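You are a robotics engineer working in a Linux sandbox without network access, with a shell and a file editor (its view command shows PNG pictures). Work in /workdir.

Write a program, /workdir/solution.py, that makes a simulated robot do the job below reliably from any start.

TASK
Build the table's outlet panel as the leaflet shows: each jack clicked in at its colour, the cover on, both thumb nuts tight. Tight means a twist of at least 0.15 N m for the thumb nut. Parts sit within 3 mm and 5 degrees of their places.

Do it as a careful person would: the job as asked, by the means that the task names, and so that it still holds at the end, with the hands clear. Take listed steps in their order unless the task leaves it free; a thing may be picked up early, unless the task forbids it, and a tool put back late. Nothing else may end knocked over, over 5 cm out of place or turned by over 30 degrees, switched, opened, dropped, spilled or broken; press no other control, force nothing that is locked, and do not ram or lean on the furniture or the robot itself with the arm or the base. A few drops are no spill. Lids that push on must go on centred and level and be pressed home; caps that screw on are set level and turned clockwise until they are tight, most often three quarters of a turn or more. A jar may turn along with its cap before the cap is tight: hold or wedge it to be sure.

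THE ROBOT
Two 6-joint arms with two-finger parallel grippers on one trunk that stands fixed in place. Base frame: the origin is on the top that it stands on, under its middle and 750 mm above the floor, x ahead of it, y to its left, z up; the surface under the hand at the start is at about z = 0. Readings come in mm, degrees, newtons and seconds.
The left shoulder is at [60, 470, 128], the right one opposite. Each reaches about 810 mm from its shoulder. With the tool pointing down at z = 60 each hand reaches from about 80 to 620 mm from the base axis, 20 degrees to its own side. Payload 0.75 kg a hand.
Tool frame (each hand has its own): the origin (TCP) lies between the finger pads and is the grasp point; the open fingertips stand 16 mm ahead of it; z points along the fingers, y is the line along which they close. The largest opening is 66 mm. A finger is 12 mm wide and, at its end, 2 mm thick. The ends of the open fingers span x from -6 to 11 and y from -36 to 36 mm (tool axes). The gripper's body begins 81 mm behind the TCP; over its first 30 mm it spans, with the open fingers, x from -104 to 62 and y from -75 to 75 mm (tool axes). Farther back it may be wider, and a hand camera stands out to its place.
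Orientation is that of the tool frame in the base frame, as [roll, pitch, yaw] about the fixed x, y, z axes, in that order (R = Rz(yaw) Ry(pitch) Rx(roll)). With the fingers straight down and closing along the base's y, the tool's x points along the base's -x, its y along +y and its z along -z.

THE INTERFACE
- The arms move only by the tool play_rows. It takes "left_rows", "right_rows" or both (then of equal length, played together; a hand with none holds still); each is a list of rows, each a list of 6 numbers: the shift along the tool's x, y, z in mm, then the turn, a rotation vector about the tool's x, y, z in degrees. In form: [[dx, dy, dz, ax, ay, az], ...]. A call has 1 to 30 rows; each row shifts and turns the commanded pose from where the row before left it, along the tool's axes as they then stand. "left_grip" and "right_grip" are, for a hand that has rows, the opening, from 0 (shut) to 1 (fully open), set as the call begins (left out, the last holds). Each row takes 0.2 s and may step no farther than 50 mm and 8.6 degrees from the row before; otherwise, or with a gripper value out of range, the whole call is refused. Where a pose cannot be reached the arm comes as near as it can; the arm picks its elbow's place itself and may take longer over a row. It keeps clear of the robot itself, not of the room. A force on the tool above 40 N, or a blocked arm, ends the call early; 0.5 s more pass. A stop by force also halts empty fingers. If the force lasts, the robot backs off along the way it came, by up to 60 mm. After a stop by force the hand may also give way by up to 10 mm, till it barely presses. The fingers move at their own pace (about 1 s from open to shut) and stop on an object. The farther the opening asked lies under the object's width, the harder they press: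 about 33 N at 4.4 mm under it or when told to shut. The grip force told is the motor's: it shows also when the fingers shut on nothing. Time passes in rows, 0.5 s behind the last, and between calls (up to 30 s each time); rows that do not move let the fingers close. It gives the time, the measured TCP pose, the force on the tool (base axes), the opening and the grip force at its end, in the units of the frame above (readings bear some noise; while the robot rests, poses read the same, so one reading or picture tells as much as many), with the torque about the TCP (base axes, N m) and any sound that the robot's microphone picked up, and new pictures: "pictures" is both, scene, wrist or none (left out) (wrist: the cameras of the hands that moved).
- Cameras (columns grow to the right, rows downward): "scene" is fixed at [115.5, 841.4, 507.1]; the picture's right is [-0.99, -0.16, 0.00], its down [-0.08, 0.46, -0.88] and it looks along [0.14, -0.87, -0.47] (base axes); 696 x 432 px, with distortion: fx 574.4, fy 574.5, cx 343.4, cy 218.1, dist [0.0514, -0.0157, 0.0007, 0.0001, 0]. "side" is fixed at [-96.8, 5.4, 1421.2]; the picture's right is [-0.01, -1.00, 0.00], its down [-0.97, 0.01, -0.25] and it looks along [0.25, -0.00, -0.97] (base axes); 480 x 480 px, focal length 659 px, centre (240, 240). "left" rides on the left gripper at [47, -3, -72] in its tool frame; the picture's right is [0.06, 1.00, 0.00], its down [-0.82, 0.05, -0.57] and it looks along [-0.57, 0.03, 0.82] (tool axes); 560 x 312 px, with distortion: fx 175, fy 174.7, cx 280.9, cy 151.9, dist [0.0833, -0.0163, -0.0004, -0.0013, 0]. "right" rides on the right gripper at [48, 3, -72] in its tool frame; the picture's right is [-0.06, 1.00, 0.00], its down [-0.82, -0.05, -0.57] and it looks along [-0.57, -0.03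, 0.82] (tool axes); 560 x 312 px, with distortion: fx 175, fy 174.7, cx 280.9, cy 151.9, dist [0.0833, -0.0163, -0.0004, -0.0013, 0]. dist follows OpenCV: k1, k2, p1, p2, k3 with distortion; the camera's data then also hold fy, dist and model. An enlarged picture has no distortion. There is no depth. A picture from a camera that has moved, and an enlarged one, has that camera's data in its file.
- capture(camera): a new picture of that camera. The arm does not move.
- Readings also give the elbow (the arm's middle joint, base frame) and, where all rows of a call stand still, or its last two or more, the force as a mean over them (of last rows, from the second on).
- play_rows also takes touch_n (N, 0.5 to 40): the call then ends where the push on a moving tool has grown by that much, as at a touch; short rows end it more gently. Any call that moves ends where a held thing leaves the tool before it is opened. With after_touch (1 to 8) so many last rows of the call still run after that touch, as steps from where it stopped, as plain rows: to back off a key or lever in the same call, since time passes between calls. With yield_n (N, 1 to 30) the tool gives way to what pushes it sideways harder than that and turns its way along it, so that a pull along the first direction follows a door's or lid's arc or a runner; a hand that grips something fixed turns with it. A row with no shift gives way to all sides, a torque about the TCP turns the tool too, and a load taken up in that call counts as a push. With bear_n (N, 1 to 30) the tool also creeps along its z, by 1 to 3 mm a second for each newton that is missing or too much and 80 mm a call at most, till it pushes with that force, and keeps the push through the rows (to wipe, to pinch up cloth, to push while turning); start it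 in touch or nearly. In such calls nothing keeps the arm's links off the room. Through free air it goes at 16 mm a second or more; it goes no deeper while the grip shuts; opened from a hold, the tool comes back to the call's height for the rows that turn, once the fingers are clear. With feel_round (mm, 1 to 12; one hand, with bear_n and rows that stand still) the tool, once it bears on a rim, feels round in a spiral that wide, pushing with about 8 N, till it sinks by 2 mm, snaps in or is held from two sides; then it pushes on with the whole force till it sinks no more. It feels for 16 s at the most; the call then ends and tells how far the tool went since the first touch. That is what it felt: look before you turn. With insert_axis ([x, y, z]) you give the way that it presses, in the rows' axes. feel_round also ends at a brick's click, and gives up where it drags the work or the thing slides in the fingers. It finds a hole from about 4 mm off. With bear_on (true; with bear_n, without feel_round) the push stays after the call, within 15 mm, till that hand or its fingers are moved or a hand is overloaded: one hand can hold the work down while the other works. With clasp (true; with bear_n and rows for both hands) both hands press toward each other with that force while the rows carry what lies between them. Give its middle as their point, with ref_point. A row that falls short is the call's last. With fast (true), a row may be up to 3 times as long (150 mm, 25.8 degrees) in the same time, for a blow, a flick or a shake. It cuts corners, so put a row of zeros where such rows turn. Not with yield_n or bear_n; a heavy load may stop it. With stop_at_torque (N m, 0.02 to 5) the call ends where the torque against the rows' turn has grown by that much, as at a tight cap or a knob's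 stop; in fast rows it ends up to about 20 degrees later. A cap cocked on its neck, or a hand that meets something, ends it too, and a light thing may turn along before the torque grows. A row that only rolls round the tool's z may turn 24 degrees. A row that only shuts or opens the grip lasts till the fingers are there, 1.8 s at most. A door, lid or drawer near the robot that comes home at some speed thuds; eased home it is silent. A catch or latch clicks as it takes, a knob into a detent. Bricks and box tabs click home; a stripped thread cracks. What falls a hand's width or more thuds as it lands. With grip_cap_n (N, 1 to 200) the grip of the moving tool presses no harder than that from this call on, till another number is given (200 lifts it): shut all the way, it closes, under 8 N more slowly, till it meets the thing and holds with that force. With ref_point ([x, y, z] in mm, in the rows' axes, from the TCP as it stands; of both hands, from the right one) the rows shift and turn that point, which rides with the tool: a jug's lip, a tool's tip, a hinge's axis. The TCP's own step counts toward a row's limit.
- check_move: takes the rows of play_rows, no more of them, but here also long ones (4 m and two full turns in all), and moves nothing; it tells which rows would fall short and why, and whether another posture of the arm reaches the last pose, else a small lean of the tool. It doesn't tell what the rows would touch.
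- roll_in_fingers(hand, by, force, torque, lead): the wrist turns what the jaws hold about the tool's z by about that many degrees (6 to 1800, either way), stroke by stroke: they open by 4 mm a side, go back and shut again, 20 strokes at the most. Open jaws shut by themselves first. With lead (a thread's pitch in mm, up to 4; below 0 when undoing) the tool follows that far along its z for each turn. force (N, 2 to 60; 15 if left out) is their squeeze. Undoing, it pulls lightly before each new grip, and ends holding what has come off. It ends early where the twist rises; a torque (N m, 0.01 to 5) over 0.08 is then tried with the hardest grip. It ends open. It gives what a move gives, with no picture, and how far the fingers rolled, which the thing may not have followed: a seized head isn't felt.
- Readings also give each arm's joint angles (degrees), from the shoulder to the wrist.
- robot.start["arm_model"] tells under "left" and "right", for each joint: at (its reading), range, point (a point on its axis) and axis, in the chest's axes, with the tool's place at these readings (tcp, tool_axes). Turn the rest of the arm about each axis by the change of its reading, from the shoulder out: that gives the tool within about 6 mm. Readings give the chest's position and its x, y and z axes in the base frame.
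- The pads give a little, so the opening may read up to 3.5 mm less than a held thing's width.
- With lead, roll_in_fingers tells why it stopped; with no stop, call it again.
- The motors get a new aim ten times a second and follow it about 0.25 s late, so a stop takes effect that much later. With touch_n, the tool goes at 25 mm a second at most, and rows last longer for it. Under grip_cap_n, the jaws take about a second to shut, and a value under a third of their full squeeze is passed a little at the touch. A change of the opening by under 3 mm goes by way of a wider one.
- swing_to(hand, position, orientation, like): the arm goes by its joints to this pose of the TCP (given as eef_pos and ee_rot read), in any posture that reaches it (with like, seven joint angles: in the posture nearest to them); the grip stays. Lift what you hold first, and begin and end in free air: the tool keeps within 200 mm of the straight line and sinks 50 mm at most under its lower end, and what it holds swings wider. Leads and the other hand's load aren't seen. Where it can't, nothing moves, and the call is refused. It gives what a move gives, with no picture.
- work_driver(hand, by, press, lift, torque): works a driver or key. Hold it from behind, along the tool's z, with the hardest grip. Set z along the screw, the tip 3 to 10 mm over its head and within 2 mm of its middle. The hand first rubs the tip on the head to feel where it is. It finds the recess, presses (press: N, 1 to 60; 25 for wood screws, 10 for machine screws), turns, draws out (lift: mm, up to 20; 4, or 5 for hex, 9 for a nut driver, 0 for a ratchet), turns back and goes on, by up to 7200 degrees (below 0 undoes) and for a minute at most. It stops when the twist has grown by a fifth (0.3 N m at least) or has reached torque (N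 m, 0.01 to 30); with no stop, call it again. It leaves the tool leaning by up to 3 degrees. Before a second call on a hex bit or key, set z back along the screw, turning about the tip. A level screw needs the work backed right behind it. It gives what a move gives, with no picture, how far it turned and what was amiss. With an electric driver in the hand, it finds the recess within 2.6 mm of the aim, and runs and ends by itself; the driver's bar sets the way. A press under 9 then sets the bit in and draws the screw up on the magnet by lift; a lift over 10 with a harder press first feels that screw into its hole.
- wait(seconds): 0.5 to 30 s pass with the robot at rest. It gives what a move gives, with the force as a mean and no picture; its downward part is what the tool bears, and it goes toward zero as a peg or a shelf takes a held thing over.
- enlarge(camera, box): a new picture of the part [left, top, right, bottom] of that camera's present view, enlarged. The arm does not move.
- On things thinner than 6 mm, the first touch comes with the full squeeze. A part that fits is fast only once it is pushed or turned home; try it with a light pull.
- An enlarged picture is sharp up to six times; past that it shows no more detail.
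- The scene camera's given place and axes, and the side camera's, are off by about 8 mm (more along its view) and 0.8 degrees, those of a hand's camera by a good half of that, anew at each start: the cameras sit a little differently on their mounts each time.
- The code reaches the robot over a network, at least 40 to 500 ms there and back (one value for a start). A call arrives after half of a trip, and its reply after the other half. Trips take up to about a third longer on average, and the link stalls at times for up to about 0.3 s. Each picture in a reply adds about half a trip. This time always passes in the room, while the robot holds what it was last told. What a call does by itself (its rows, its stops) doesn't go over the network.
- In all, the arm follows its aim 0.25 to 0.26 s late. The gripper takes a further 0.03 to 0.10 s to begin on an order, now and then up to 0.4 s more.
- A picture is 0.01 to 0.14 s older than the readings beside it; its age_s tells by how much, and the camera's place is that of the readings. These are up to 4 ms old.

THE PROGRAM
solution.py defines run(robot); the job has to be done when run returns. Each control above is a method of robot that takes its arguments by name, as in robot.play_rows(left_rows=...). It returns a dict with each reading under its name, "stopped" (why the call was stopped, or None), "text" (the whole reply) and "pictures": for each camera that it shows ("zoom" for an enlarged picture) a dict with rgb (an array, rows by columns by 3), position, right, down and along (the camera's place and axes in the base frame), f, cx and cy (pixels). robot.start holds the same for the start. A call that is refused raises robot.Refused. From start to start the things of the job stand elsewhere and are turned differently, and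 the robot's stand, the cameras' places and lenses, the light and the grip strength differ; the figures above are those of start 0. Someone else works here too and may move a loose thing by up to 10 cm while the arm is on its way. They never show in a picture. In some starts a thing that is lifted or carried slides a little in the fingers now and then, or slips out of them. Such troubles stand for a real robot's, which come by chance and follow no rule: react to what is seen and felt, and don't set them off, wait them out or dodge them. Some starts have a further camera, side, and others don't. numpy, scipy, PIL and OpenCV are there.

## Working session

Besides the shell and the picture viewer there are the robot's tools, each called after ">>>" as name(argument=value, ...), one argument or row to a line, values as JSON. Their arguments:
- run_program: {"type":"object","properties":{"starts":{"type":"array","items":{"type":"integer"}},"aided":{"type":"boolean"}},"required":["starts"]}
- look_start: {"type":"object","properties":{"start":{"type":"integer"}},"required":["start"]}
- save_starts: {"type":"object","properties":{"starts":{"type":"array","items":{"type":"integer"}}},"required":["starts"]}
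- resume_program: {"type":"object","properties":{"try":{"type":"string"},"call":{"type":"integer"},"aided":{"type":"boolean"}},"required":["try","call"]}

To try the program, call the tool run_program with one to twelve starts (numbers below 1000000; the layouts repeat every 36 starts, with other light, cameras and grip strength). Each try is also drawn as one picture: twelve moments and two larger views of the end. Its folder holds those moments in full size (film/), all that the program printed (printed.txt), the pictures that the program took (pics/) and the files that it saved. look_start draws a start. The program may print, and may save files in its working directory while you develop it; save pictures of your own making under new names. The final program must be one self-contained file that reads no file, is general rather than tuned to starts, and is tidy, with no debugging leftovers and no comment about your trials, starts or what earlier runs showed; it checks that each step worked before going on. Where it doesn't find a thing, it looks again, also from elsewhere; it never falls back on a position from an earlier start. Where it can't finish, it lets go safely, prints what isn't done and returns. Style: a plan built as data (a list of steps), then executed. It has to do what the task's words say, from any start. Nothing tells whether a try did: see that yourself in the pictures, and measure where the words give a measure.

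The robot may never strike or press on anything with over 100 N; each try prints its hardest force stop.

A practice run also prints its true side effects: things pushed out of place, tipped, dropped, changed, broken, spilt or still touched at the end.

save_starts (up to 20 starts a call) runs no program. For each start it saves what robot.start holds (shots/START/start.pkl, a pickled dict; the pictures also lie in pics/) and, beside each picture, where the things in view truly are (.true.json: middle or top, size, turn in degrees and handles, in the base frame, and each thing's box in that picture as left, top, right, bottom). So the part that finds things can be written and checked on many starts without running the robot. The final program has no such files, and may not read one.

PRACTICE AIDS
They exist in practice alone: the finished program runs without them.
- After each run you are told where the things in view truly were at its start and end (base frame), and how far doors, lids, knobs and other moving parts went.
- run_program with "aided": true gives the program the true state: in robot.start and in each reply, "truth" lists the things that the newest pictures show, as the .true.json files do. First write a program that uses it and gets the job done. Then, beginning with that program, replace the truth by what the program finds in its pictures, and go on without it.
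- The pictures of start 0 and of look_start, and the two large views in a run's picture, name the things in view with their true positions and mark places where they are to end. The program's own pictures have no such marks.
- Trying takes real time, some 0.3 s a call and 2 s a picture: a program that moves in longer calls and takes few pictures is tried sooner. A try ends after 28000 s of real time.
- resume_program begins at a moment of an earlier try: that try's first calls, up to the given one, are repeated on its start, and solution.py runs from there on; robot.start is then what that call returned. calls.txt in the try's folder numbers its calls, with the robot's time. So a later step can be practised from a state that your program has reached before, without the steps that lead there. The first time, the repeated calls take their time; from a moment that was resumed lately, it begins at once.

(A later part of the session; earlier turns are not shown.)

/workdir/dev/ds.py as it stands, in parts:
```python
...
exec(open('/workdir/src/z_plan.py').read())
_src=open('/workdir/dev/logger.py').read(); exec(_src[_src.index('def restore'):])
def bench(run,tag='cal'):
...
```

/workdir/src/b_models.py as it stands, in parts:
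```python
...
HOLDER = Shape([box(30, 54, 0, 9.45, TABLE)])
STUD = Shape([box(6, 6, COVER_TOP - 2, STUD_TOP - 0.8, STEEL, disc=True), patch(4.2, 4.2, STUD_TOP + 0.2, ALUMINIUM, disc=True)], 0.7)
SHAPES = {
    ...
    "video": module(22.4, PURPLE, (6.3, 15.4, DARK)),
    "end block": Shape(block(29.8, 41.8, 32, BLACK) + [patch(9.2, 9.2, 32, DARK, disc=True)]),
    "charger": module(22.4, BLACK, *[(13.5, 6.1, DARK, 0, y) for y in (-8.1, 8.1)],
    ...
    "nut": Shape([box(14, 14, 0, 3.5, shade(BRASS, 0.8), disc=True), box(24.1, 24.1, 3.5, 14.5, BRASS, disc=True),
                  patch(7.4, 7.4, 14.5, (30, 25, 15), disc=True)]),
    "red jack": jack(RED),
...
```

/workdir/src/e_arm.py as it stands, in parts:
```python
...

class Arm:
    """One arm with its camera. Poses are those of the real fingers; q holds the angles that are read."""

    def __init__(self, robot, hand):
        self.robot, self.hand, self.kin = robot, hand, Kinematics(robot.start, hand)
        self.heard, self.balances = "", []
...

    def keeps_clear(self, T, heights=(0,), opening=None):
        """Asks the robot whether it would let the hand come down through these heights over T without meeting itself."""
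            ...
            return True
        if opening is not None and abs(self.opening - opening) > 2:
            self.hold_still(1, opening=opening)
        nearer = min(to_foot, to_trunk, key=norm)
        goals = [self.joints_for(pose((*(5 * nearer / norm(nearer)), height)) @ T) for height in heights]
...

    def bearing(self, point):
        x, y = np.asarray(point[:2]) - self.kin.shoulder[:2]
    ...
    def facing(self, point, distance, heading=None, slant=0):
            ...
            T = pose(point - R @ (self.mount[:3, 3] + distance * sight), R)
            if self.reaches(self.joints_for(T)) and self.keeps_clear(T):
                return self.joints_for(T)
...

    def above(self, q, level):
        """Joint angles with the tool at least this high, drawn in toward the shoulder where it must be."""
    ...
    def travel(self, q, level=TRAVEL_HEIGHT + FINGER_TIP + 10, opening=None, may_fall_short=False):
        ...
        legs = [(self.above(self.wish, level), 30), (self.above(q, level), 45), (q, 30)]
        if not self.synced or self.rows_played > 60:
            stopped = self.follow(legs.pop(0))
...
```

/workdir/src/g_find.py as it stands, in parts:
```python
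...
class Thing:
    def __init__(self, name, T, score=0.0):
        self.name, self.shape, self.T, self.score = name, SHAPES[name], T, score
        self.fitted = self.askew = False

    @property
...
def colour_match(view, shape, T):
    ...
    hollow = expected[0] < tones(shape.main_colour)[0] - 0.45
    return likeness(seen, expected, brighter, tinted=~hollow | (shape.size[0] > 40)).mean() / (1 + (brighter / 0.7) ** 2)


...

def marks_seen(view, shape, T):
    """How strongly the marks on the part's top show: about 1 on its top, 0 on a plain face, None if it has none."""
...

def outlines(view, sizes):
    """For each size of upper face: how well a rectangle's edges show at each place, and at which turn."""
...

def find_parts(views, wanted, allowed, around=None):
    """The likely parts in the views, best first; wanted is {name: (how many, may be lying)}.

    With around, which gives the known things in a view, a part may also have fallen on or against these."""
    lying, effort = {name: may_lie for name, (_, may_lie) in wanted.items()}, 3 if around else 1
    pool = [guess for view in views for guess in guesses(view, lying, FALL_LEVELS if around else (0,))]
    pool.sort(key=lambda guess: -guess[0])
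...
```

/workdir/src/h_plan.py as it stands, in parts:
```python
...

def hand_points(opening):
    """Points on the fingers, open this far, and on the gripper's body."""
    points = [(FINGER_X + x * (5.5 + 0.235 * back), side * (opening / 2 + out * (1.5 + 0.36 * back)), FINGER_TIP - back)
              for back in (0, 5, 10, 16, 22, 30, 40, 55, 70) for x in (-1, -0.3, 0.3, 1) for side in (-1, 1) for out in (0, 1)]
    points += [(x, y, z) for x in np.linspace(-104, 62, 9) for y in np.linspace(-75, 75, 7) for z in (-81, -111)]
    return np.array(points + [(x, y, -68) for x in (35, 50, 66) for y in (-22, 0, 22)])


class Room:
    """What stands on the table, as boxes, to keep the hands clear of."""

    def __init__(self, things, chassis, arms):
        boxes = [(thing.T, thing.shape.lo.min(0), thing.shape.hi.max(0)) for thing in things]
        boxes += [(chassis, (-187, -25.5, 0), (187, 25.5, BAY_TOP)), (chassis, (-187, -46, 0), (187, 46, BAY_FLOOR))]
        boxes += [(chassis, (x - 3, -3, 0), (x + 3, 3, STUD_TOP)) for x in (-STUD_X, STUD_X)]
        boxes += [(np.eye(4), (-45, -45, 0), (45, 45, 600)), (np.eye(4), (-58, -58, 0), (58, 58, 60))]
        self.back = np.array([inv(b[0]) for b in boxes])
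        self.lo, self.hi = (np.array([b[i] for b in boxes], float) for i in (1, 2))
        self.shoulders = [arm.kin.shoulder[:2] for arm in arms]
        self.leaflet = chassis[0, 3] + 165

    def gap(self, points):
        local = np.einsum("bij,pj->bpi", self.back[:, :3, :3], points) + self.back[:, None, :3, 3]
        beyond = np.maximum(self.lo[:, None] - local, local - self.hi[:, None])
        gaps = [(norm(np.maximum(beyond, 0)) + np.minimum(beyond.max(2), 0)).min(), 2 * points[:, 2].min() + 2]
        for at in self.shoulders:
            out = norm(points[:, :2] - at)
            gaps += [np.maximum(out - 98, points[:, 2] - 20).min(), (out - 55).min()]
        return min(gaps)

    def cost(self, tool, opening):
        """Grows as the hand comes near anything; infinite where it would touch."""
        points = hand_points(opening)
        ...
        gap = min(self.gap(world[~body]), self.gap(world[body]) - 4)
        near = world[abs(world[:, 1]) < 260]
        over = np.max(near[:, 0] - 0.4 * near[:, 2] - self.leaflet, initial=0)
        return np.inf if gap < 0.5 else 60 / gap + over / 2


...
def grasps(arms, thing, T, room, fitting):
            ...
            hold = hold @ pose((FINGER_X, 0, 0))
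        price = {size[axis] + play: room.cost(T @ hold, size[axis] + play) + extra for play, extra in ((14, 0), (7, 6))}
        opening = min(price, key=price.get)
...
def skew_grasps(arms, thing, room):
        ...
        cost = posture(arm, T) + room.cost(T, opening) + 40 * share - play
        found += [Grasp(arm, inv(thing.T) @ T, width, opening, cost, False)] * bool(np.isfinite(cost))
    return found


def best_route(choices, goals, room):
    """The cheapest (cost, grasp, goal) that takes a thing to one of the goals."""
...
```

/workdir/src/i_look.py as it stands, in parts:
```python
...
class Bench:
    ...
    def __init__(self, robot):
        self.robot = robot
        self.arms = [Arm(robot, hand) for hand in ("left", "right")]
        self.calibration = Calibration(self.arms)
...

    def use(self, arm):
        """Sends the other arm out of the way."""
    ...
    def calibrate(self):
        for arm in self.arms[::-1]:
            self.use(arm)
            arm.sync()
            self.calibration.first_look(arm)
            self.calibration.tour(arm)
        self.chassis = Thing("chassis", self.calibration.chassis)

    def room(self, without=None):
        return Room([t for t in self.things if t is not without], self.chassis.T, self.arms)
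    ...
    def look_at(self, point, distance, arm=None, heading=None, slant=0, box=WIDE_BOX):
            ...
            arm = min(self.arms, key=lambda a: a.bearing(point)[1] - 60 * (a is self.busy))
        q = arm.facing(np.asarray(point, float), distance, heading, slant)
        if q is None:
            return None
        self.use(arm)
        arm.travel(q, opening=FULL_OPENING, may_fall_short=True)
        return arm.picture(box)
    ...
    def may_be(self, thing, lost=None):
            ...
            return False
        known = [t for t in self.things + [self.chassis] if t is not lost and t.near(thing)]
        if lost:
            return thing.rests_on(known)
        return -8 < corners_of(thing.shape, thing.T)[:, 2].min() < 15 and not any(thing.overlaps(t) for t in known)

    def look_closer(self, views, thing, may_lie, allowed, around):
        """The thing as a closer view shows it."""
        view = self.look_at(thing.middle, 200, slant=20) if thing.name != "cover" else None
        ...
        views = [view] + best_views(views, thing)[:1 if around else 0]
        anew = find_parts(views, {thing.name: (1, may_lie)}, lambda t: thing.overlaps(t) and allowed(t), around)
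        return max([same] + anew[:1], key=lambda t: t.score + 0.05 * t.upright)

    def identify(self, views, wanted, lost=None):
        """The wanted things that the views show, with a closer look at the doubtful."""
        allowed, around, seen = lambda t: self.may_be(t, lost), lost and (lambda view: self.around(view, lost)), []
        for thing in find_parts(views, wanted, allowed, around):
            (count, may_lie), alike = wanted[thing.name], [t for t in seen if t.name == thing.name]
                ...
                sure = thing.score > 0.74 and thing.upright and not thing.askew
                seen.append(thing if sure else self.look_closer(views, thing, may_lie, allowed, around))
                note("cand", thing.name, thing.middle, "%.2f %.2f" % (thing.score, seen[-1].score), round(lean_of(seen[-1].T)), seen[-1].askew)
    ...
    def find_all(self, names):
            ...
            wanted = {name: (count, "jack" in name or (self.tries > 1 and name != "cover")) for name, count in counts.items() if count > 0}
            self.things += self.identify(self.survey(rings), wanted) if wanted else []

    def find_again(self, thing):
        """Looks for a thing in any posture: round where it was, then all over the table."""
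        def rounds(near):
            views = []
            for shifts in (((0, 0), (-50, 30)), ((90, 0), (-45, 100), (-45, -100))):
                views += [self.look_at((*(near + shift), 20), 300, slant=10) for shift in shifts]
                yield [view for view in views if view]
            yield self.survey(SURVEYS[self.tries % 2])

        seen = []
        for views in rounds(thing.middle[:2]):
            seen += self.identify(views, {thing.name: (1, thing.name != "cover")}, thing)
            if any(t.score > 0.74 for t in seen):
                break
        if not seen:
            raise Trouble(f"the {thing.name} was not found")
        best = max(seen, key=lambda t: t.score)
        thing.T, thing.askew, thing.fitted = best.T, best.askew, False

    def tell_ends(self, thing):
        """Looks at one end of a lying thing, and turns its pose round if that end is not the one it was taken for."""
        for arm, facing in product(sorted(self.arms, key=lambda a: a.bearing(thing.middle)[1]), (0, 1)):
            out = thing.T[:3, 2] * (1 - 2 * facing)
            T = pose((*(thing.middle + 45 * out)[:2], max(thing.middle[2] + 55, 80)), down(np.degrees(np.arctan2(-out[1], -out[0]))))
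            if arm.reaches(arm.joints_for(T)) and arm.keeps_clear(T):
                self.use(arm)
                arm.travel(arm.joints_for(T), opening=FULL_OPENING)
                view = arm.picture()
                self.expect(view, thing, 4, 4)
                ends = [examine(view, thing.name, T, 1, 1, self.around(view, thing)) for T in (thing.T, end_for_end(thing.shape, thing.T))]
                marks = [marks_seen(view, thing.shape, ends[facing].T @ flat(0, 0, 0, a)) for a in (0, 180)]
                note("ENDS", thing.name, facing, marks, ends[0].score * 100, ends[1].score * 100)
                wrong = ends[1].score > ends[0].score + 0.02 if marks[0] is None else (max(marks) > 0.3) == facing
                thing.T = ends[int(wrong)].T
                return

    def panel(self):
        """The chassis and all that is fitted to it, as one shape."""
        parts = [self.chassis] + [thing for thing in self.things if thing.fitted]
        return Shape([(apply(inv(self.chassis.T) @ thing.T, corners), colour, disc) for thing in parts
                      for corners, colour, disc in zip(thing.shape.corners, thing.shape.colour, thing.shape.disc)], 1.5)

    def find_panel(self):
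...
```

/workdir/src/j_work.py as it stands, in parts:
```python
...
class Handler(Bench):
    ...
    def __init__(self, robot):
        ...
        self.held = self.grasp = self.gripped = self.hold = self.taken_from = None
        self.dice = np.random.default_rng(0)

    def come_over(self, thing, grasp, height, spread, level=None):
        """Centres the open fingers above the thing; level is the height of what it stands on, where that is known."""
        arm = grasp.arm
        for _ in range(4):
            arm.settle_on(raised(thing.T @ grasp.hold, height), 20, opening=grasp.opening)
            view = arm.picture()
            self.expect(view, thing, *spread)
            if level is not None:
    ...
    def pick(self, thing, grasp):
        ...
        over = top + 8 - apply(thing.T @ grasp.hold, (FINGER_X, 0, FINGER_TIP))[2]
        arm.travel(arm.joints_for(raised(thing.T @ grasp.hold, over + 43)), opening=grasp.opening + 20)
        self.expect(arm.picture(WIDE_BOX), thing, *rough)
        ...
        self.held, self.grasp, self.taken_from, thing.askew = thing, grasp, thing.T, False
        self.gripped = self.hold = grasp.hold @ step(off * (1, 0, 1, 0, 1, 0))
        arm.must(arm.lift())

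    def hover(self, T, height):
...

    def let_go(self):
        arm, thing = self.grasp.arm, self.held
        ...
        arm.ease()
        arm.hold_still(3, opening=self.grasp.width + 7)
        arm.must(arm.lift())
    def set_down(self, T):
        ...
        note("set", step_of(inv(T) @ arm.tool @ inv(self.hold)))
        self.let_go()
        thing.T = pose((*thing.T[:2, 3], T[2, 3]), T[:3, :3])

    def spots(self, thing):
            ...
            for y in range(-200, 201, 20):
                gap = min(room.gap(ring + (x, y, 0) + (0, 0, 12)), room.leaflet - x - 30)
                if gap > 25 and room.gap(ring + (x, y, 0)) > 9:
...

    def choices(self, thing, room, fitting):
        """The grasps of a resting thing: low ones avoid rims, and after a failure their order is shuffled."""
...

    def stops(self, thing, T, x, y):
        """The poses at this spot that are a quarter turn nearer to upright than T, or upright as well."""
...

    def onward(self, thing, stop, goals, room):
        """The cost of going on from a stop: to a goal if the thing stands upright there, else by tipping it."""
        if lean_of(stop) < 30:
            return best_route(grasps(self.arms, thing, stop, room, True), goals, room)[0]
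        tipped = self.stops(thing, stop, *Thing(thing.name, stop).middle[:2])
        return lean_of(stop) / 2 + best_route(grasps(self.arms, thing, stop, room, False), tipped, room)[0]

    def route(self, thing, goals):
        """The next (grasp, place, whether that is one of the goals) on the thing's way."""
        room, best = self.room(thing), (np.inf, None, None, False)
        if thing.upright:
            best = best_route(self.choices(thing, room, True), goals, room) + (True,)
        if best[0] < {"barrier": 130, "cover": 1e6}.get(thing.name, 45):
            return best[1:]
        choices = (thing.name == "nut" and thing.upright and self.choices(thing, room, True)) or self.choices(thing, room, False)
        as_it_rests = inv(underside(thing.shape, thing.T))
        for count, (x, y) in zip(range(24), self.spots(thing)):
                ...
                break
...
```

```bash
cd /workdir/dev; cp -r ../src /tmp/src_bak7; grep -n "facing\|travel(\|look_at" ../src/f_calib.py; cat > /tmp/e1.py <<'E'
import sys; sys.path.insert(0,'/workdir/dev')
from ed import *
# ---- leaflet, hand points
s=open('/workdir/src/h_plan.py').read(); i=s.index('def hand_points'); j=s.index('class Room'); open('/workdir/src/h_plan.py','w').write(s[:i]+s[j:])
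sub('e_arm','''class Arm:
    """One arm''','''def hand_points(opening):
    """Points on the fingers, open this far, on the gripper's body, its camera and the wrist."""
    points = [(FINGER_X + x * (5.5 + 0.235 * back), side * (opening / 2 + out * (1.5 + 0.36 * back)), FINGER_TIP - back)
              for back in (0, 5, 10, 16, 22, 30, 40, 55, 70) for x in (-1, -0.3, 0.3, 1) for side in (-1, 1) for out in (0, 1)]
    points += product(np.linspace(-104, 62, 9), np.linspace(-75, 75, 7), (-81, -111))
    points += product((35, 50, 66), (-22, 0, 22), (-68,))
    points += product((-40, 0, 40), (-40, 0, 40), (-150, -200))
    return np.array(points)


class Leaflet:
    """The space that the leaflet's stand may take up: it leans back from a foot beyond the panel and the parts."""

    def __init__(self):
        self.foot, self.middle, self.half_width = 485.0, -60.0, 340.0

    def narrow_down(self, chassis, things):
        self.middle, self.half_width = chassis[1, 3], 290.0
        before_it = [thing.T[0, 3] + 40 for thing in things if abs(thing.T[1, 3] - self.middle) < 150]
        self.foot = max(self.foot, chassis[0, 3] + 88, *before_it)

    def depth(self, tool):
        """How far the hand at this pose reaches into that space."""
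        x, y, z = apply(tool, OPEN_HAND).T
        return np.minimum.reduce([x - self.foot - 0.58 * z, self.half_width - abs(y - self.middle), 275 - z]).max()


OPEN_HAND = hand_points(FULL_OPENING)


class Arm:
    """One arm''')
sub('e_arm','''    def __init__(self, robot, hand):
        self.robot, self.hand, self.kin = robot, hand, Kinematics(robot.start, hand)''','''    def __init__(self, robot, hand, leaflet):
        self.robot, self.hand, self.leaflet, self.kin = robot, hand, leaflet, Kinematics(robot.start, hand)''')
between('e_arm','    def keeps_clear','        if opening is not None and abs','''    def cramped(self, T):
        return norm(self.kin.shoulder[:2] - T[:2, 3]) < 280 or norm(T[:2, 3]) < 220

    def keeps_clear(self, T, heights=(0,), opening=None):
        """Asks the robot whether it would let the hand come down through these heights over T without meeting itself."""
        if not self.cramped(T):
            return True
''')
sub('e_arm','nearer = min(to_foot, to_trunk, key=norm)','nearer = min(self.kin.shoulder[:2] - T[:2, 3], -T[:2, 3], key=norm)')
sub('e_arm','''    def bearing(self, point):''','''    def may_go(self, T):
        return self.reaches(self.joints_for(T)) and self.leaflet.depth(T) < 5 and self.keeps_clear(T)

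    def bearing(self, point):''')
sub('e_arm','''            if self.reaches(self.joints_for(T)) and self.keeps_clear(T):''','''            if self.may_go(T):''')
between('e_arm','    def above(self, q, level):','        if not self.synced or','''    def drawn_in(self, T, pull):
        return pose(-pull * about_z(self.bearing(T[:3, 3])[0])[:, 0]) @ T

    def above(self, q, level):
        """Joint angles with the tool at least this high, drawn in toward the shoulder where it must be."""
        T = self.tool_at(q)
        if T[2, 3] >= level:
            return q
        for pull in range(0, 100, 10):
            high = self.joints_for(self.drawn_in(raised(T, level - T[2, 3]), pull), q[5])
            if high[2] > STRAIGHTEST - 6:
                break
        return high

    def detour(self, a, b):
        """The stops, nearer to the shoulder, that keep the way from a to b off the leaflet."""
        def depth(path):
            return max(self.leaflet.depth(self.tool_at(q)) for q in path)

        stops, ends = [], [(self.tool_at(q), q[5]) for q in (a, b)]
        for radius in range(500, 250, -40) if np.isfinite([a, b]).all() else ():
            if depth(self.between(*(stops or (a, b)), 40)) < max(depth((a, b)) + 3, -20):
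                break
            stops = [self.joints_for(self.drawn_in(T, max(self.bearing(T[:3, 3])[1] - radius, 0)), roll) for T, roll in ends]
        return stops

    def travel(self, q, level=TRAVEL_HEIGHT + FINGER_TIP + 10, opening=None, may_fall_short=False):
        """Up, across and down."""
        up, over = self.above(self.wish, level), self.above(q, level)
        legs = [(up, 30)] + [(stop, 45) for stop in self.detour(up, over)] + [(over, 45), (q, 30)]
''')
sub('h_plan','        self.leaflet = chassis[0, 3] + 165\n','        self.leaflet = arms[0].leaflet\n')
sub('h_plan','''        near = world[abs(world[:, 1]) < 260]
        over = np.max(near[:, 0] - 0.4 * near[:, 2] - self.leaflet, initial=0)
        return np.inf if gap < 0.5 else 60 / gap + over / 2
''','''        return np.inf if gap < 0.5 else 60 / gap + max(self.leaflet.depth(tool), 0) / 1.5
''')
sub('i_look','''        self.robot = robot
        self.arms = [Arm(robot, hand) for hand in ("left", "right")]''','''        self.robot, self.leaflet = robot, Leaflet()
        self.arms = [Arm(robot, hand, self.leaflet) for hand in ("left", "right")]''')
sub('i_look','''        self.chassis = Thing("chassis", self.calibration.chassis)
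''','''        self.chassis = Thing("chassis", self.calibration.chassis)
        self.leaflet.narrow_down(self.chassis.T, [])
''')
sub('i_look','''        q = arm.facing(np.asarray(point, float), distance, heading, slant)
        if q is None:
            return None
        self.use(arm)
''','''        self.use(arm)
        q = arm.facing(np.asarray(point, float), distance, heading, slant)
        if q is None:
            return None
''')
sub('j_work','room.leaflet - x - 30','self.leaflet.foot - x - 30')
# ---- grasps and routes
sub('h_plan','''        price = {size[axis] + play: room.cost(T @ hold, size[axis] + play) + extra for play, extra in ((14, 0), (7, 6))}''',
'''        by_its_ends = abs(hold[2, 1]) > 0.7
        price = {size[axis] + play: room.cost(T @ hold, size[axis] + play) + extra + 40 * by_its_ends for play, extra in ((14, 0), (7, 6))}''')
between('h_plan','def best_route',None,'''def best_route(choices, goals, room, permits=lambda grasp, goal: True):
    """The cheapest (cost, grasp, goal) that takes a thing to one of the goals."""
    best = (np.inf, None, None)
    for grasp in choices:
        for goal in goals if grasp.cost < best[0] else ():
            cost = grasp.cost + posture(grasp.arm, goal @ grasp.hold)
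            if cost < best[0]:
                cost += room.cost(goal @ grasp.hold, grasp.width + 7)
                best = (cost, grasp, goal) if cost < best[0] and permits(grasp, goal) else best
    return best
''')
sub('h_plan','''        found += [Grasp(arm, inv(thing.T) @ T, width, opening, cost, False)] * bool(np.isfinite(cost))
    return found''','''        found += [Grasp(arm, inv(thing.T) @ T, width, opening, cost, False)] * bool(np.isfinite(cost))
    return sorted(found, key=lambda g: g.cost)''')
sub('j_work','''        self.dice = np.random.default_rng(0)
''','''        self.dice, self.asked = np.random.default_rng(0), {}
''')
sub('j_work','''        arm = grasp.arm
        for _ in range(4):
            arm.settle_on(raised(thing.T @ grasp.hold, height), 20, opening=grasp.opening)''','''        arm = grasp.arm
        if arm.cramped(thing.T):
            arm.hold_still(3, opening=grasp.opening)
        for _ in range(4):
            arm.settle_on(raised(thing.T @ grasp.hold, height), 20, opening=grasp.opening)''')
sub('j_work','over + 43)), opening=grasp.opening + 20)','over + 43)), opening=grasp.opening + 20, may_fall_short=True)')
sub('j_work','''        self.gripped = self.hold = grasp.hold @ step(off * (1, 0, 1, 0, 1, 0))
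        arm.must(arm.lift())
''','''        self.gripped = self.hold = grasp.hold @ step(off * (1, 0, 1, 0, 1, 0))
''')
sub('j_work','''    def let_go(self):''','''    def let_go(self, play=7):''')
sub('j_work','arm.hold_still(3, opening=self.grasp.width + 7)','arm.hold_still(3, opening=self.grasp.width + play)')
sub('j_work','''        self.let_go()
        thing.T = pose(''','''        self.let_go(14)
        thing.T = pose(''')
between('j_work','    def choices(self','    def stops(','''    def permits(self, grasp, *places):
        """Whether the robot would let the hand come down on a thing at each of these places."""
        for T in (place @ grasp.hold for place in places if grasp.arm.cramped(place @ grasp.hold)):
            question = (grasp.arm, T.round(1).tobytes(), round(grasp.opening))
            if question not in self.asked:
                self.use(grasp.arm)
                self.asked[question] = grasp.arm.keeps_clear(T, (80, 55, 30, -2), grasp.opening)
            if not self.asked[question]:
                return False
        return True

    def best_from(self, T, choices, goals, room):
        return best_route(choices, goals, room, lambda grasp, goal: self.permits(grasp, T, goal))

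    def choices(self, thing, room, fitting):
        """The grasps of a resting thing: low ones avoid rims, and after a failure their order is shuffled."""
        found = []
        for grasp in grasps(self.arms, thing, thing.T, room, fitting):
            tips = [(FINGER_X + x, side * (grasp.opening / 2 + y), FINGER_TIP) for x in (-4, 0, 4) for y in (0, 2, 4) for side in (-1, 1)]
            tips = apply(thing.T @ grasp.hold, tips)
            rims = 150 * self.clutter(tips) if tips[:, 2].mean() < TRAY_FLOOR + 6 else 0
            found.append(grasp._replace(cost=grasp.cost + rims + self.dice.uniform(0, 8) * self.tries))
        return [grasp._replace(cost=grasp.cost - 4 * self.tries) for grasp in sorted(found, key=lambda grasp: grasp.cost)]

''')
between('j_work','    def onward(','    def free_hand','''    def onward(self, thing, stop, goals, room):
        """The cost of going on from a stop: to a goal if the thing stands upright there, else by tipping it."""
        if lean_of(stop) < 30:
            return self.best_from(stop, grasps(self.arms, thing, stop, room, True), goals, room)[0]
        tipped = self.stops(thing, stop, *Thing(thing.name, stop).middle[:2])
        return lean_of(stop) / 2 + self.best_from(stop, grasps(self.arms, thing, stop, room, False), tipped, room)[0]

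    def way_out(self, thing, room):
        """The (cost, grasp, place) by which a thing at an arm's foot is dragged out from there."""
        bearing = min((arm.bearing(thing.middle) for arm in self.arms), key=lambda polar: polar[1])[0]
        places = [pose(45 * about_z(bearing + aside)[:, 0]) @ thing.T for aside in (0, 25, -25, 50, -50)]
        places = [T for T in places if room.gap(corners_of(thing.shape, raised(T, 3))) > 3]
        places.sort(key=lambda T: self.clutter(apply(T, thing.shape.points) * (1, 1, 0)) > 0.03)
        return self.best_from(thing.T, skew_grasps(self.arms, thing, room), places[:1], room)

    def route(self, thing, goals):
        """The next (grasp, place, whether that is one of the goals) on the thing's way."""
        room, best = self.room(thing), (np.inf, None, None, False)
        if thing.upright:
            best = self.best_from(thing.T, self.choices(thing, room, True), goals, room) + (True,)
        if best[0] < {"barrier": 130, "cover": 1e6}.get(thing.name, 45):
            return best[1:]
        choices = (thing.name == "nut" and thing.upright and self.choices(thing, room, True)) or self.choices(thing, room, False)
        as_it_rests = inv(underside(thing.shape, thing.T))
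        for count, (x, y) in zip(range(24), self.spots(thing)):
            unturned = [flat(x, y, 0, yaw) @ as_it_rests for yaw in range(0, 360, 30) if not thing.upright]
            for stop in self.stops(thing, thing.T, x, y) + unturned:
                if best_route(choices, [stop], room)[0] + 15 + lean_of(stop) / 2 < best[0]:
                    cost, grasp, _ = self.best_from(thing.T, choices, [stop], room)
                    cost += 15 + self.onward(thing, stop, goals, room) if grasp else 0
                    best = (cost, grasp, stop, False) if cost < best[0] else best
            if (best[0] < 70 and not best[3]) or (count >= 5 and best[1]):
                break
        if best[1] is None:
            best = self.way_out(thing, room) + (False,)
        if best[1] is None:
            raise Trouble(f"there is no way to take the {thing.name}")
        return best[1:]

    def fetch(self, thing, base, seat):
        """Takes the thing up in the way that suits its seat; returns the seat as turned."""
        for _ in range(8):
            self.shift_panel(levelled(self.chassis.T))
            if not thing.ends_known:
                self.tell_ends(thing)
            lay = not thing.upright
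            grasp, goal, last = self.route(thing, [base.T @ seat @ flat(0, 0, 0, a) for a in KINDS[thing.name].turns])
            note("ROUTE", thing.name, grasp.arm.hand, round(lean_of(thing.T @ grasp.hold) - 180), grasp.width, round(grasp.cost), last, goal[:2, 3], "lean", round(lean_of(thing.T)), round(lean_of(goal)), "" if grasp.square else "SKEW")
            self.pick(thing, grasp)
            if grasp.square:
                grasp.arm.must(grasp.arm.lift())
                if last:
                    return inv(base.T) @ goal
                self.set_down(goal)
            else:
                grasp.arm.must(grasp.arm.move(pose(goal[:3, 3] - self.taken_from[:3, 3]) @ grasp.arm.tool_at(grasp.arm.wish), 4))
                self.let_go(14)
            if not grasp.square or (lay and thing.upright):
                self.find_again(thing)
        raise Trouble(f"the {thing.name} could not be brought within reach")

''')
# ---- finding
sub('g_find','''        self.fitted = self.askew = False
''','''        self.fitted = self.askew = self.ends_known = False
''')
sub('g_find','''    return likeness(seen, expected, brighter, tinted=~hollow | (shape.size[0] > 40)).mean() / (1 + (brighter / 0.7) ** 2)
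''','''    match = likeness(seen, expected, brighter, tinted=~hollow | (shape.size[0] > 40)).mean() / (1 + (brighter / 0.7) ** 2)
    plain = keep.copy()
    plain[keep] = expected[0] == np.sort(expected[0])[keep.sum() // 2]
    light = seen[0][minimum_filter(plain.reshape(24, 24), 3).ravel()[keep]]
    blemish = np.percentile(abs(light - np.median(light)), 98) if T[2, 2] < 0.87 and len(light) > 30 else 0
    return match / (1 + (blemish / 0.6) ** 4)
''')
between('g_find','def marks_seen','def outlines','''def bears_marks(shape):
    return bool(np.any(shape.lo[:, 2] > shape.size[2] - 0.1))


def unevenness(view, shape, T):
    """How much the colour varies where the part's top is taken to be."""
    grid = np.stack(np.meshgrid(*[np.linspace(-side, side, 25) for side in (0.33, 0.3) * shape.size[:2]], 1), -1).reshape(-1, 3)
    seen = log_colour(view.colours(view.pixels(apply(T, grid * (1, 1, shape.size[2])))))
    return (seen - grid @ np.linalg.lstsq(grid, seen, rcond=None)[0]).std()


''')
sub('g_find','def find_parts(views, wanted, allowed, around=None):','def find_parts(views, wanted, allowed, around=None, levels=(0,)):')
sub('g_find','''    With around, which gives the known things in a view, a part may also have fallen on or against these."""
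    lying, effort = {name: may_lie for name, (_, may_lie) in wanted.items()}, 3 if around else 1
    pool = [guess for view in views for guess in guesses(view, lying, FALL_LEVELS if around else (0,))]''','''    With around, which gives the known things in a view, a part may also have fallen against these, or on them."""
    lying, effort = {name: may_lie for name, (_, may_lie) in wanted.items()}, 2 if around else 1
    pool = [guess for view in views for guess in guesses(view, lying, levels)]''')
sub('b_models','''STUD = Shape(''','''COUNTERSINK = Shape([patch(10.8, 10.8, 32, DARK, disc=True)], 0.7)
STUD = Shape(''')
sub('b_models','''patch(7.4, 7.4, 14.5, (30, 25, 15), disc=True)]),''','''*[patch(7.4, 7.4, z, (30, 25, 15), disc=True) for z in (-0.02, 14.5)]]),''')
sub('b_models','''[patch(9.2, 9.2, 32, DARK, disc=True)]),''','''[patch(9.2, 9.2, z, DARK, disc=True) for z in (-0.02, 32)]),''')
between('i_look','''        known = [t for t in self.things + [self.chassis] if t is not lost''','    def look_closer','''        known = [t for t in self.things + [self.chassis] if t is not lost and t.near(thing)]
        bearing = [t for t in known if lost and (t.fitted or t.shape.size[0] > 100)]
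        if any(thing.overlaps(t) for t in known if t not in bearing):
            return False
        return thing.rests_on(bearing) if lost else -8 < corners_of(thing.shape, thing.T)[:, 2].min() < 15

''')
sub('i_look','def look_closer(self, views, thing, may_lie, allowed, around):','def look_closer(self, views, thing, may_lie, allowed, around, levels):')
sub('i_look','lambda t: thing.overlaps(t) and allowed(t), around)','lambda t: thing.overlaps(t) and allowed(t), around, levels)')
sub('i_look','def identify(self, views, wanted, lost=None):','def identify(self, views, wanted, lost=None, levels=(0,)):')
sub('i_look','find_parts(views, wanted, allowed, around):','find_parts(views, wanted, allowed, around, levels):')
sub('i_look','self.look_closer(views, thing, may_lie, allowed, around))','self.look_closer(views, thing, may_lie, allowed, around, levels))')
sub('i_look','''            self.things += self.identify(self.survey(rings), wanted) if wanted else []
''','''            for thing in self.identify(self.survey(rings), wanted) if wanted else ():
                thing.ends_known = thing.upright and self.tries == 0
                self.things.append(thing)
        self.leaflet.narrow_down(self.chassis.T, self.things)
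''')
between('i_look','        def rounds(near):','    def panel(self)','''        def rounds(near):
            views = []
            for shifts, levels in ((((0, 0), (-50, 30)), (0,)), (((90, 0), (-45, 100), (-45, -100)), FALL_LEVELS)):
                views += [self.look_at((*(near + shift), 20), 300, slant=10) for shift in shifts]
                yield [view for view in views if view], levels
            yield self.survey(SURVEYS[self.tries % 2]), (0,)

        seen = []
        for views, levels in rounds(thing.middle[:2]):
            seen += self.identify(views, {thing.name: (1, thing.name != "cover")}, thing, levels)
            if any(t.score > 0.72 for t in seen):
                break
        if not seen:
            raise Trouble(f"the {thing.name} was not found")
        best = max(seen, key=lambda t: t.score)
        thing.T, thing.askew, thing.fitted, thing.ends_known = best.T, best.askew, False, False

    def close_view(self, thing, out):
        """A view of the thing from close by, from the side that out points to, or None."""
        for arm in sorted(self.arms, key=lambda a: a.bearing(thing.middle)[1]):
            heading = np.degrees(np.arctan2(-out[1], -out[0]))
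            T = pose((*(thing.middle + out)[:2], max(thing.middle[2] + 55, 80)), down(heading))
            if arm.reaches(arm.joints_for(T)):
                self.use(arm)
                if arm.may_go(T):
                    arm.travel(arm.joints_for(T), opening=FULL_OPENING)
                    view = arm.picture()
                    self.expect(view, thing, 4, 4)
                    return view
        return None

    def tell_ends(self, thing):
        """Turns the thing's pose round if a close view shows its foot where its top was taken to be."""
        shape, lying = thing.shape, 45 < lean_of(thing.T) < 135
        for side in (0, 1) if lying or thing.name == "end block" else ():
            view = self.close_view(thing, (45 * thing.T[:3, 2] if lying else 12 * thing.T[:3, 0]) * (1 - 2 * side))
            if view is None:
                continue
            ends = [examine(view, thing.name, T, 1, 1, self.around(view, thing)) for T in (thing.T, end_for_end(shape, thing.T))]
            shown = side if lying else int(thing.overturned)
            if not lying:
                is_top = fit(view, COUNTERSINK, ends[shown].T, spread_of((0.4, 0.4, 0.05), 0.01), [(shape, ends[shown].T)], 0)[1] < 0.8
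            elif bears_marks(shape) and thing.name not in ("nut", "end block"):
                is_top = min(unevenness(view, shape, raised(ends[shown].T, z)) for z in (-1, 0, 1)) > 0.11
            else:
                is_top = ends[shown].score > ends[1 - shown].score
            note("ENDS", thing.name, side, is_top, ends[0].score * 100, ends[1].score * 100)
            thing.T = ends[shown if is_top else 1 - shown].T
            break
        thing.ends_known = True

''')
sub('k_fit','''            view = self.look_at(thing.middle, 200, slant=15)
''','''            view = self.look_at(thing.middle, 200, slant=15) if thing.fitted or self.tries % 3 else None
''')
sub('i_look','"""The likely' if False else 'from X' if False else '''    def use(self, arm):''','''    def use(self, arm):''')
E
python3 /tmp/e1.py; cat ../src/f_calib.py | sed -n '60,129p'
```

```text
93:            q = arm.facing(np.r_[spot, 0], 300, heading=0)
        T, found, info = fit(View(view.picture, view.camera), fingers(arm.opening, False), arm.tool,
                             spread_of(1.5 if sure else 4, 0.4, arm.mount[:3, 3]), searches=2 if sure else 3)
        if found > 0.5:
            self.finger_views[arm].append((inv(view.camera) @ T, np.linalg.cholesky(info + 1e-6 * np.eye(6)).T))

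            def misfit(change):
                mount = self.told[arm] @ step(change)
                parts = [root @ step_of(inv(mount @ F)) for F, root in self.finger_views[arm]]
                return np.concatenate([p / np.sqrt(1 + norm(p) / 6) for p in parts] + [change / [3, 3, 5, 0.5, 0.5, 0.5]])

            arm.mount = self.told[arm] @ step(least_squares(misfit, np.zeros(6)).x)
        return found

    def add_chassis(self, arm, view, T, info):
        M = inv(view.camera) @ T
        floor = spread_of(0.4, 0.12, inv(M)[:3, 3])
        root = np.linalg.inv(np.linalg.cholesky(np.linalg.inv(info + 1e-6 * np.eye(6)) + floor @ floor.T))
        self.views.append((arm, arm.q.copy(), inv(M), root))
        if self.place is None:
            self.place = np.r_[T[:2, 3], yaw_of(T)]

        def misfit(unknowns):
            parts = [root @ step_of(back @ self.seen_from(who, q, unknowns)) for who, q, back, root in self.views]
            return np.concatenate([p / np.sqrt(1 + norm(p) / 5) for p in parts] + [unknowns[:-3] / np.tile(ERROR_SIZES, 2)])

        solved = least_squares(misfit, self.unknowns(), method="lm", xtol=1e-4, ftol=1e-4)
        self.arms[0].errors, self.arms[1].errors, self.place = np.split(solved.x, [len(ERROR_SIZES), -3])
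        self.covariance = np.linalg.inv(solved.jac.T @ solved.jac)

    def first_look(self, arm):
        """Finds the chassis without knowing this arm's errors."""
        spots = [(370, -70), (430, -150), (320, 0), (450, 30), (300, -200)]
        for spot in ([] if self.place is None else [self.place[:2] - (20, 0)]) + spots:
            q = arm.facing(np.r_[spot, 0], 300, heading=0)
            if q is None or arm.follow((q, 45)):
                continue
            view = arm.picture(FAR_BOX)
            rough = chassis_by_strips(view)
            if rough is not None:
                turned = spread_of(2, (3, 3, 1), (0, -36, BAY_FLOOR))
                nearer = np.r_[0.03 * apply(inv(rough), view.camera[:3, 3]), 0, 0, 0]
                spread = np.linalg.cholesky(turned @ turned.T + np.outer(nearer, nearer))
                T, found, info = fit(view, SHAPES["chassis"], rough, spread, searches=4)
                if found > 0.4:
                    self.add_fingers(arm, view)
                    return self.add_chassis(arm, view, T, info / 10)
        raise Trouble("the chassis was not found")

    def look(self, arm, others=()):
        view = arm.picture()
        T, found, info = fit(view, SHAPES["chassis"], self.chassis, self.doubt(arm), others, searches=3)
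        self.add_fingers(arm, view)
        if found > 0.5:
            self.add_chassis(arm, view, T, info)
        return found

    def tour(self, arm):
        """Looks at the chassis with the wrist turned and leaning in several ways."""
        side = 1 if arm.hand == "left" else -1
        for x, height, heading, tilt, opening in ((110, 170, 0, 0, 66), (140, 130, -45, -12, 40), (110, 110, -90, 0, 20),
                                                  (150, 120, -90, 15, 50), (60, 110, -90, -15, 30), (130, 110, 90, 0, 66),
                                                  (100, 130, 45, 10, 10), (150, 110, 0, 0, 66)):
            for outward in (0, 30, 60, 90):
                point = apply(self.chassis, (-side * (x + outward), 0, height))
                q = arm.joints_for(pose(point, down(self.place[2] + 90 + side * heading, tilt)))
                if arm.reaches(q):
                    arm.follow((q, 45), opening=opening)
                    arm.hold_still()
                    self.look(arm)
                    break
```

```bash
cd /workdir; ls; ls dev | tr '\n' ' '; wc -l src/*; cat dev/build.sh; cat dev/e20.py; cat dev/e25.py; cat dev/sub.py; cat dev/logger.py
```

```text
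dev
pics
runs
shots
solution.py
src
start0
build.sh data.py ds.py e1.py e10.py e11.py e12.py e13.py e2.py e20.py e22.py e23.py e24.py e25.py e3.py e4.py e5.py e6.py e7.py e8.py e9.py ed.py ev.sh explib.py logger.py m1.py sh.py sub.py sum.py t1.py t10.py t11.py t12.py t13.py t14.py t15.py t16.py t17.py t18.py t19.py t2.py t20.py t21.py t22.py t23.py t24.py t25.py t26.py t27.py t28.py t29.py t3.py t30.py t31.py t32.py t33.py t34.py t35.py t36.py t37.py t38.py t39.py t4.py t40.py t41.py t42.py t43.py t44.py t45.py t46.py t47.py t48.py t49.py t5.py t50.py t51.py t52.py t53.py t54.py t6.py t60.py t61.py t62.py t63.py t64.py t65.py t66.py t67.py t68.py t69.py t7.py t70.py t71.py t72.py t73.py t74.py t75.py t76.py t77.py t78.py t79.py t8.py t80.py t81.py t82.py t83.py t84.py t85.py t86.py t86a.py t87.py t88.py t89.py t9.py t90.py t91.py t92.py t93.py t94.py t95.py t96.py viewlib.py vis.py     73 src/a_geom.py
   181 src/b_models.py
   207 src/c_fit.py
    55 src/d_kin.py
   260 src/e_arm.py
   129 src/f_calib.py
   227 src/g_find.py
   126 src/h_plan.py
   204 src/i_look.py
   241 src/j_work.py
   307 src/k_fit.py
    38 src/z_plan.py
  2048 total
#!/bin/bash
cd /workdir; python3 - "$@" <<'P'
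import glob,sys
parts=[open(f).read().rstrip('\n') for f in sorted(glob.glob('src/[a-z]_*.py'))+['dev/logger.py']+['dev/'+a for a in sys.argv[1:]]]
s='import os\nos.environ["OMP_NUM_THREADS"]=os.environ["OPENBLAS_NUM_THREADS"]="1"\n'+'\n\n\n'.join(parts)+'\n'
compile(s,'s','exec'); open('solution.py','w').write(s)
P
date
_run=run; _co=Fitter.carry_out
def _carry(b,*step):
    i=PLAN.index(Step(*step))
    if i==0: dump(b,'cal')
    if i in SUB.get(start_no(),range(18)): _co(b,*step); dump(b,i)
Fitter.carry_out=_carry
def run(robot):
    import resource
    robot=Proxy(robot); t0=time.time()
    try: _run(robot)
    finally:
        print('t',robot.t,round(time.time()-t0),round(time.process_time()),resource.getrusage(0).ru_maxrss//1000,'MB'); save()
# drops injected: DROP={start:[step indices]}
_hover=Handler.hover; ARM=[False]; DONE=set(); CUR=[None]; RNG=np.random.default_rng(int(time.time()))
def _h(self,T,height):
    if CUR[0] in DROP.get(start_no(),()) and CUR[0] not in DONE: ARM[0]=self.grasp.width
    try: return _hover(self,T,height)
    finally: ARM[0]=False
Handler.hover=_h
_co2=Fitter.carry_out
def _c2(b,*step):
    CUR[0]=PLAN.index(Step(*step))
    try: _co2(b,*step)
    except Trouble as t: print('GAVE UP',CUR[0],t); note('GAVEUP',t); b.withdraw()
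Fitter.carry_out=_c2
_ga=Proxy.__getattr__
def _g(s,name):
    f=_ga(s,name)
    if name!='play_rows': return f
    def g(**k):
        hand='left' if 'left_rows' in k else 'right'; rows=k[hand+'_rows']
        if not ARM[0] or len(rows)<7: return f(**k)
        w=ARM[0]; ARM[0]=False; DONE.add(CUR[0]); n=int(RNG.integers(1,len(rows)-3))
        f(**{hand+'_rows':rows[:n]}); f(**{hand+'_rows':rows[n:n+2],hand+'_grip':min(1,(w+12)/66)})
        r=f(**{hand+'_rows':[[0.0]*6],hand+'_grip':0.0}); note('DROPPED',CUR[0],r[hand+'_eef_pos'])
        return {**r,'stopped':'the thing left the tool (injected)'}
    return g
Proxy.__getattr__=_g
SUB={9:[0,3,8,12,13,14],11:[4,7,9,13,14],13:[5,8,11,12],14:[6,8,12,15,16],10:[1,8,11,12,13],12:[1,2,13,14,7,10],6:[1,2,4,15,17],7:[13,14,15,16,17]}
DROP={9:[0,3],11:[4,7],13:[5,11],14:[6,15,16],10:[1,8,13],12:[2,10,14],6:[4,15,17],7:[16]}
import pickle, time, traceback, json, glob, os
np.set_printoptions(suppress=True,linewidth=200,precision=1)
LOG=[]; NOTES=[]; PX=[None]
class Proxy:
    def __init__(s,r): s.r=r; s.start=r.start; s.Refused=r.Refused; s.n=0; s.t=0; PX[0]=s
    def __getattr__(s,name):
        f=getattr(s.r,name)
        def g(**k):
            r=f(**k); s.n+=1; s.t=r.get('time_s',s.t)
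            LOG.append(('call',s.n,name,k,{**r,'pictures':{c:{a:b for a,b in p.items() if a!='rgb'} for c,p in (r.get('pictures') or {}).items()}}))
            snd=[(a,b) for a,b in r.items() if 'sound' in a or 'heard' in a or 'micro' in a]+[l for l in r.get('text','').split('\n') if 'click' in l or 'thud' in l or 'crack' in l]
            if r.get('stopped') or snd: note('reply',name,r.get('stopped'),snd)
            return r
        return g
def note(*a):
    NOTES.append('%d %.0f '%(PX[0].n,PX[0].t)+' '.join(('%.1f'%x if isinstance(x,float) else str(x)) for x in a)); open('notes.txt','a').write(NOTES[-1]+'\n')
_fit=fit
def fit(view,shape,prior,spread,others=(),searches=2):
    r=_fit(view,shape,prior,spread,others,searches)
    nm=lambda sh:([n for n,s in SHAPES.items() if s is sh]+[None])[0]
    LOG.append(('fit',PX[0].n,nm(shape),view.camera,prior,r,spread,[(nm(s),T) for s,T in others],[(-2*s.corners[0,4:,1].max(),T) for s,T in view.fingers],searches)); return r
def save(): pickle.dump(LOG,open('log.pkl','wb'))
NAMES={'outlet chassis':'chassis','outlet cover':'cover','barrier':'barrier','end block':'end block','mains module':'mains','fuse module':'fuse','charger module':'charger','video module':'video','blank module':'blank'}
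def start_no(): return int(os.getcwd().split('start')[-1].split('_')[0])
def truth(s):
    th={}
    for f in sorted(glob.glob(f'/workdir/shots/{s%36}/pics/*.true.json'),key=lambda f:'side' not in f):
        for t in json.load(open(f))['things']: th.setdefault((t['name'],tuple(t['centre'])),t)
    out=[]; car=['white carrier','black carrier']; jk=['red jack','yellow jack','blue jack']
    for t in th.values():
        n=NAMES.get(t['name']) or (car.pop(0) if 'carrier' in t['name'] else jk.pop(0))
        out.append((n,flat(*t['centre'][:2],t['foot_top_z'][0],t['yaw']),t['tilt']))
    return out
def dump(b,tag):
    st=dict(n=PX[0].n,place=b.calibration.place,arms=[{k:v for k,v in a.__dict__.items() if k not in('robot','kin','reply')} for a in b.arms],things=[(t.name,t.T,t.fitted) for t in b.things],chassis=b.chassis.T,busy=b.arms.index(b.busy) if b.busy else None)
    pickle.dump(st,open('state_%s.pkl'%tag,'wb')); note('state',tag)
def restore(b,path):
    st=pickle.load(open(path,'rb')); b.calibration.place=st['place']
    for a,d in zip(b.arms,st['arms']): a.__dict__.update(d)
    b.things=[]
    for n,T,f in st['things']: b.things.append(Thing(n,T)); b.things[-1].fitted=f
    b.chassis=Thing('chassis',st['chassis']); b.busy=None if st['busy'] is None else b.arms[st['busy']]
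```

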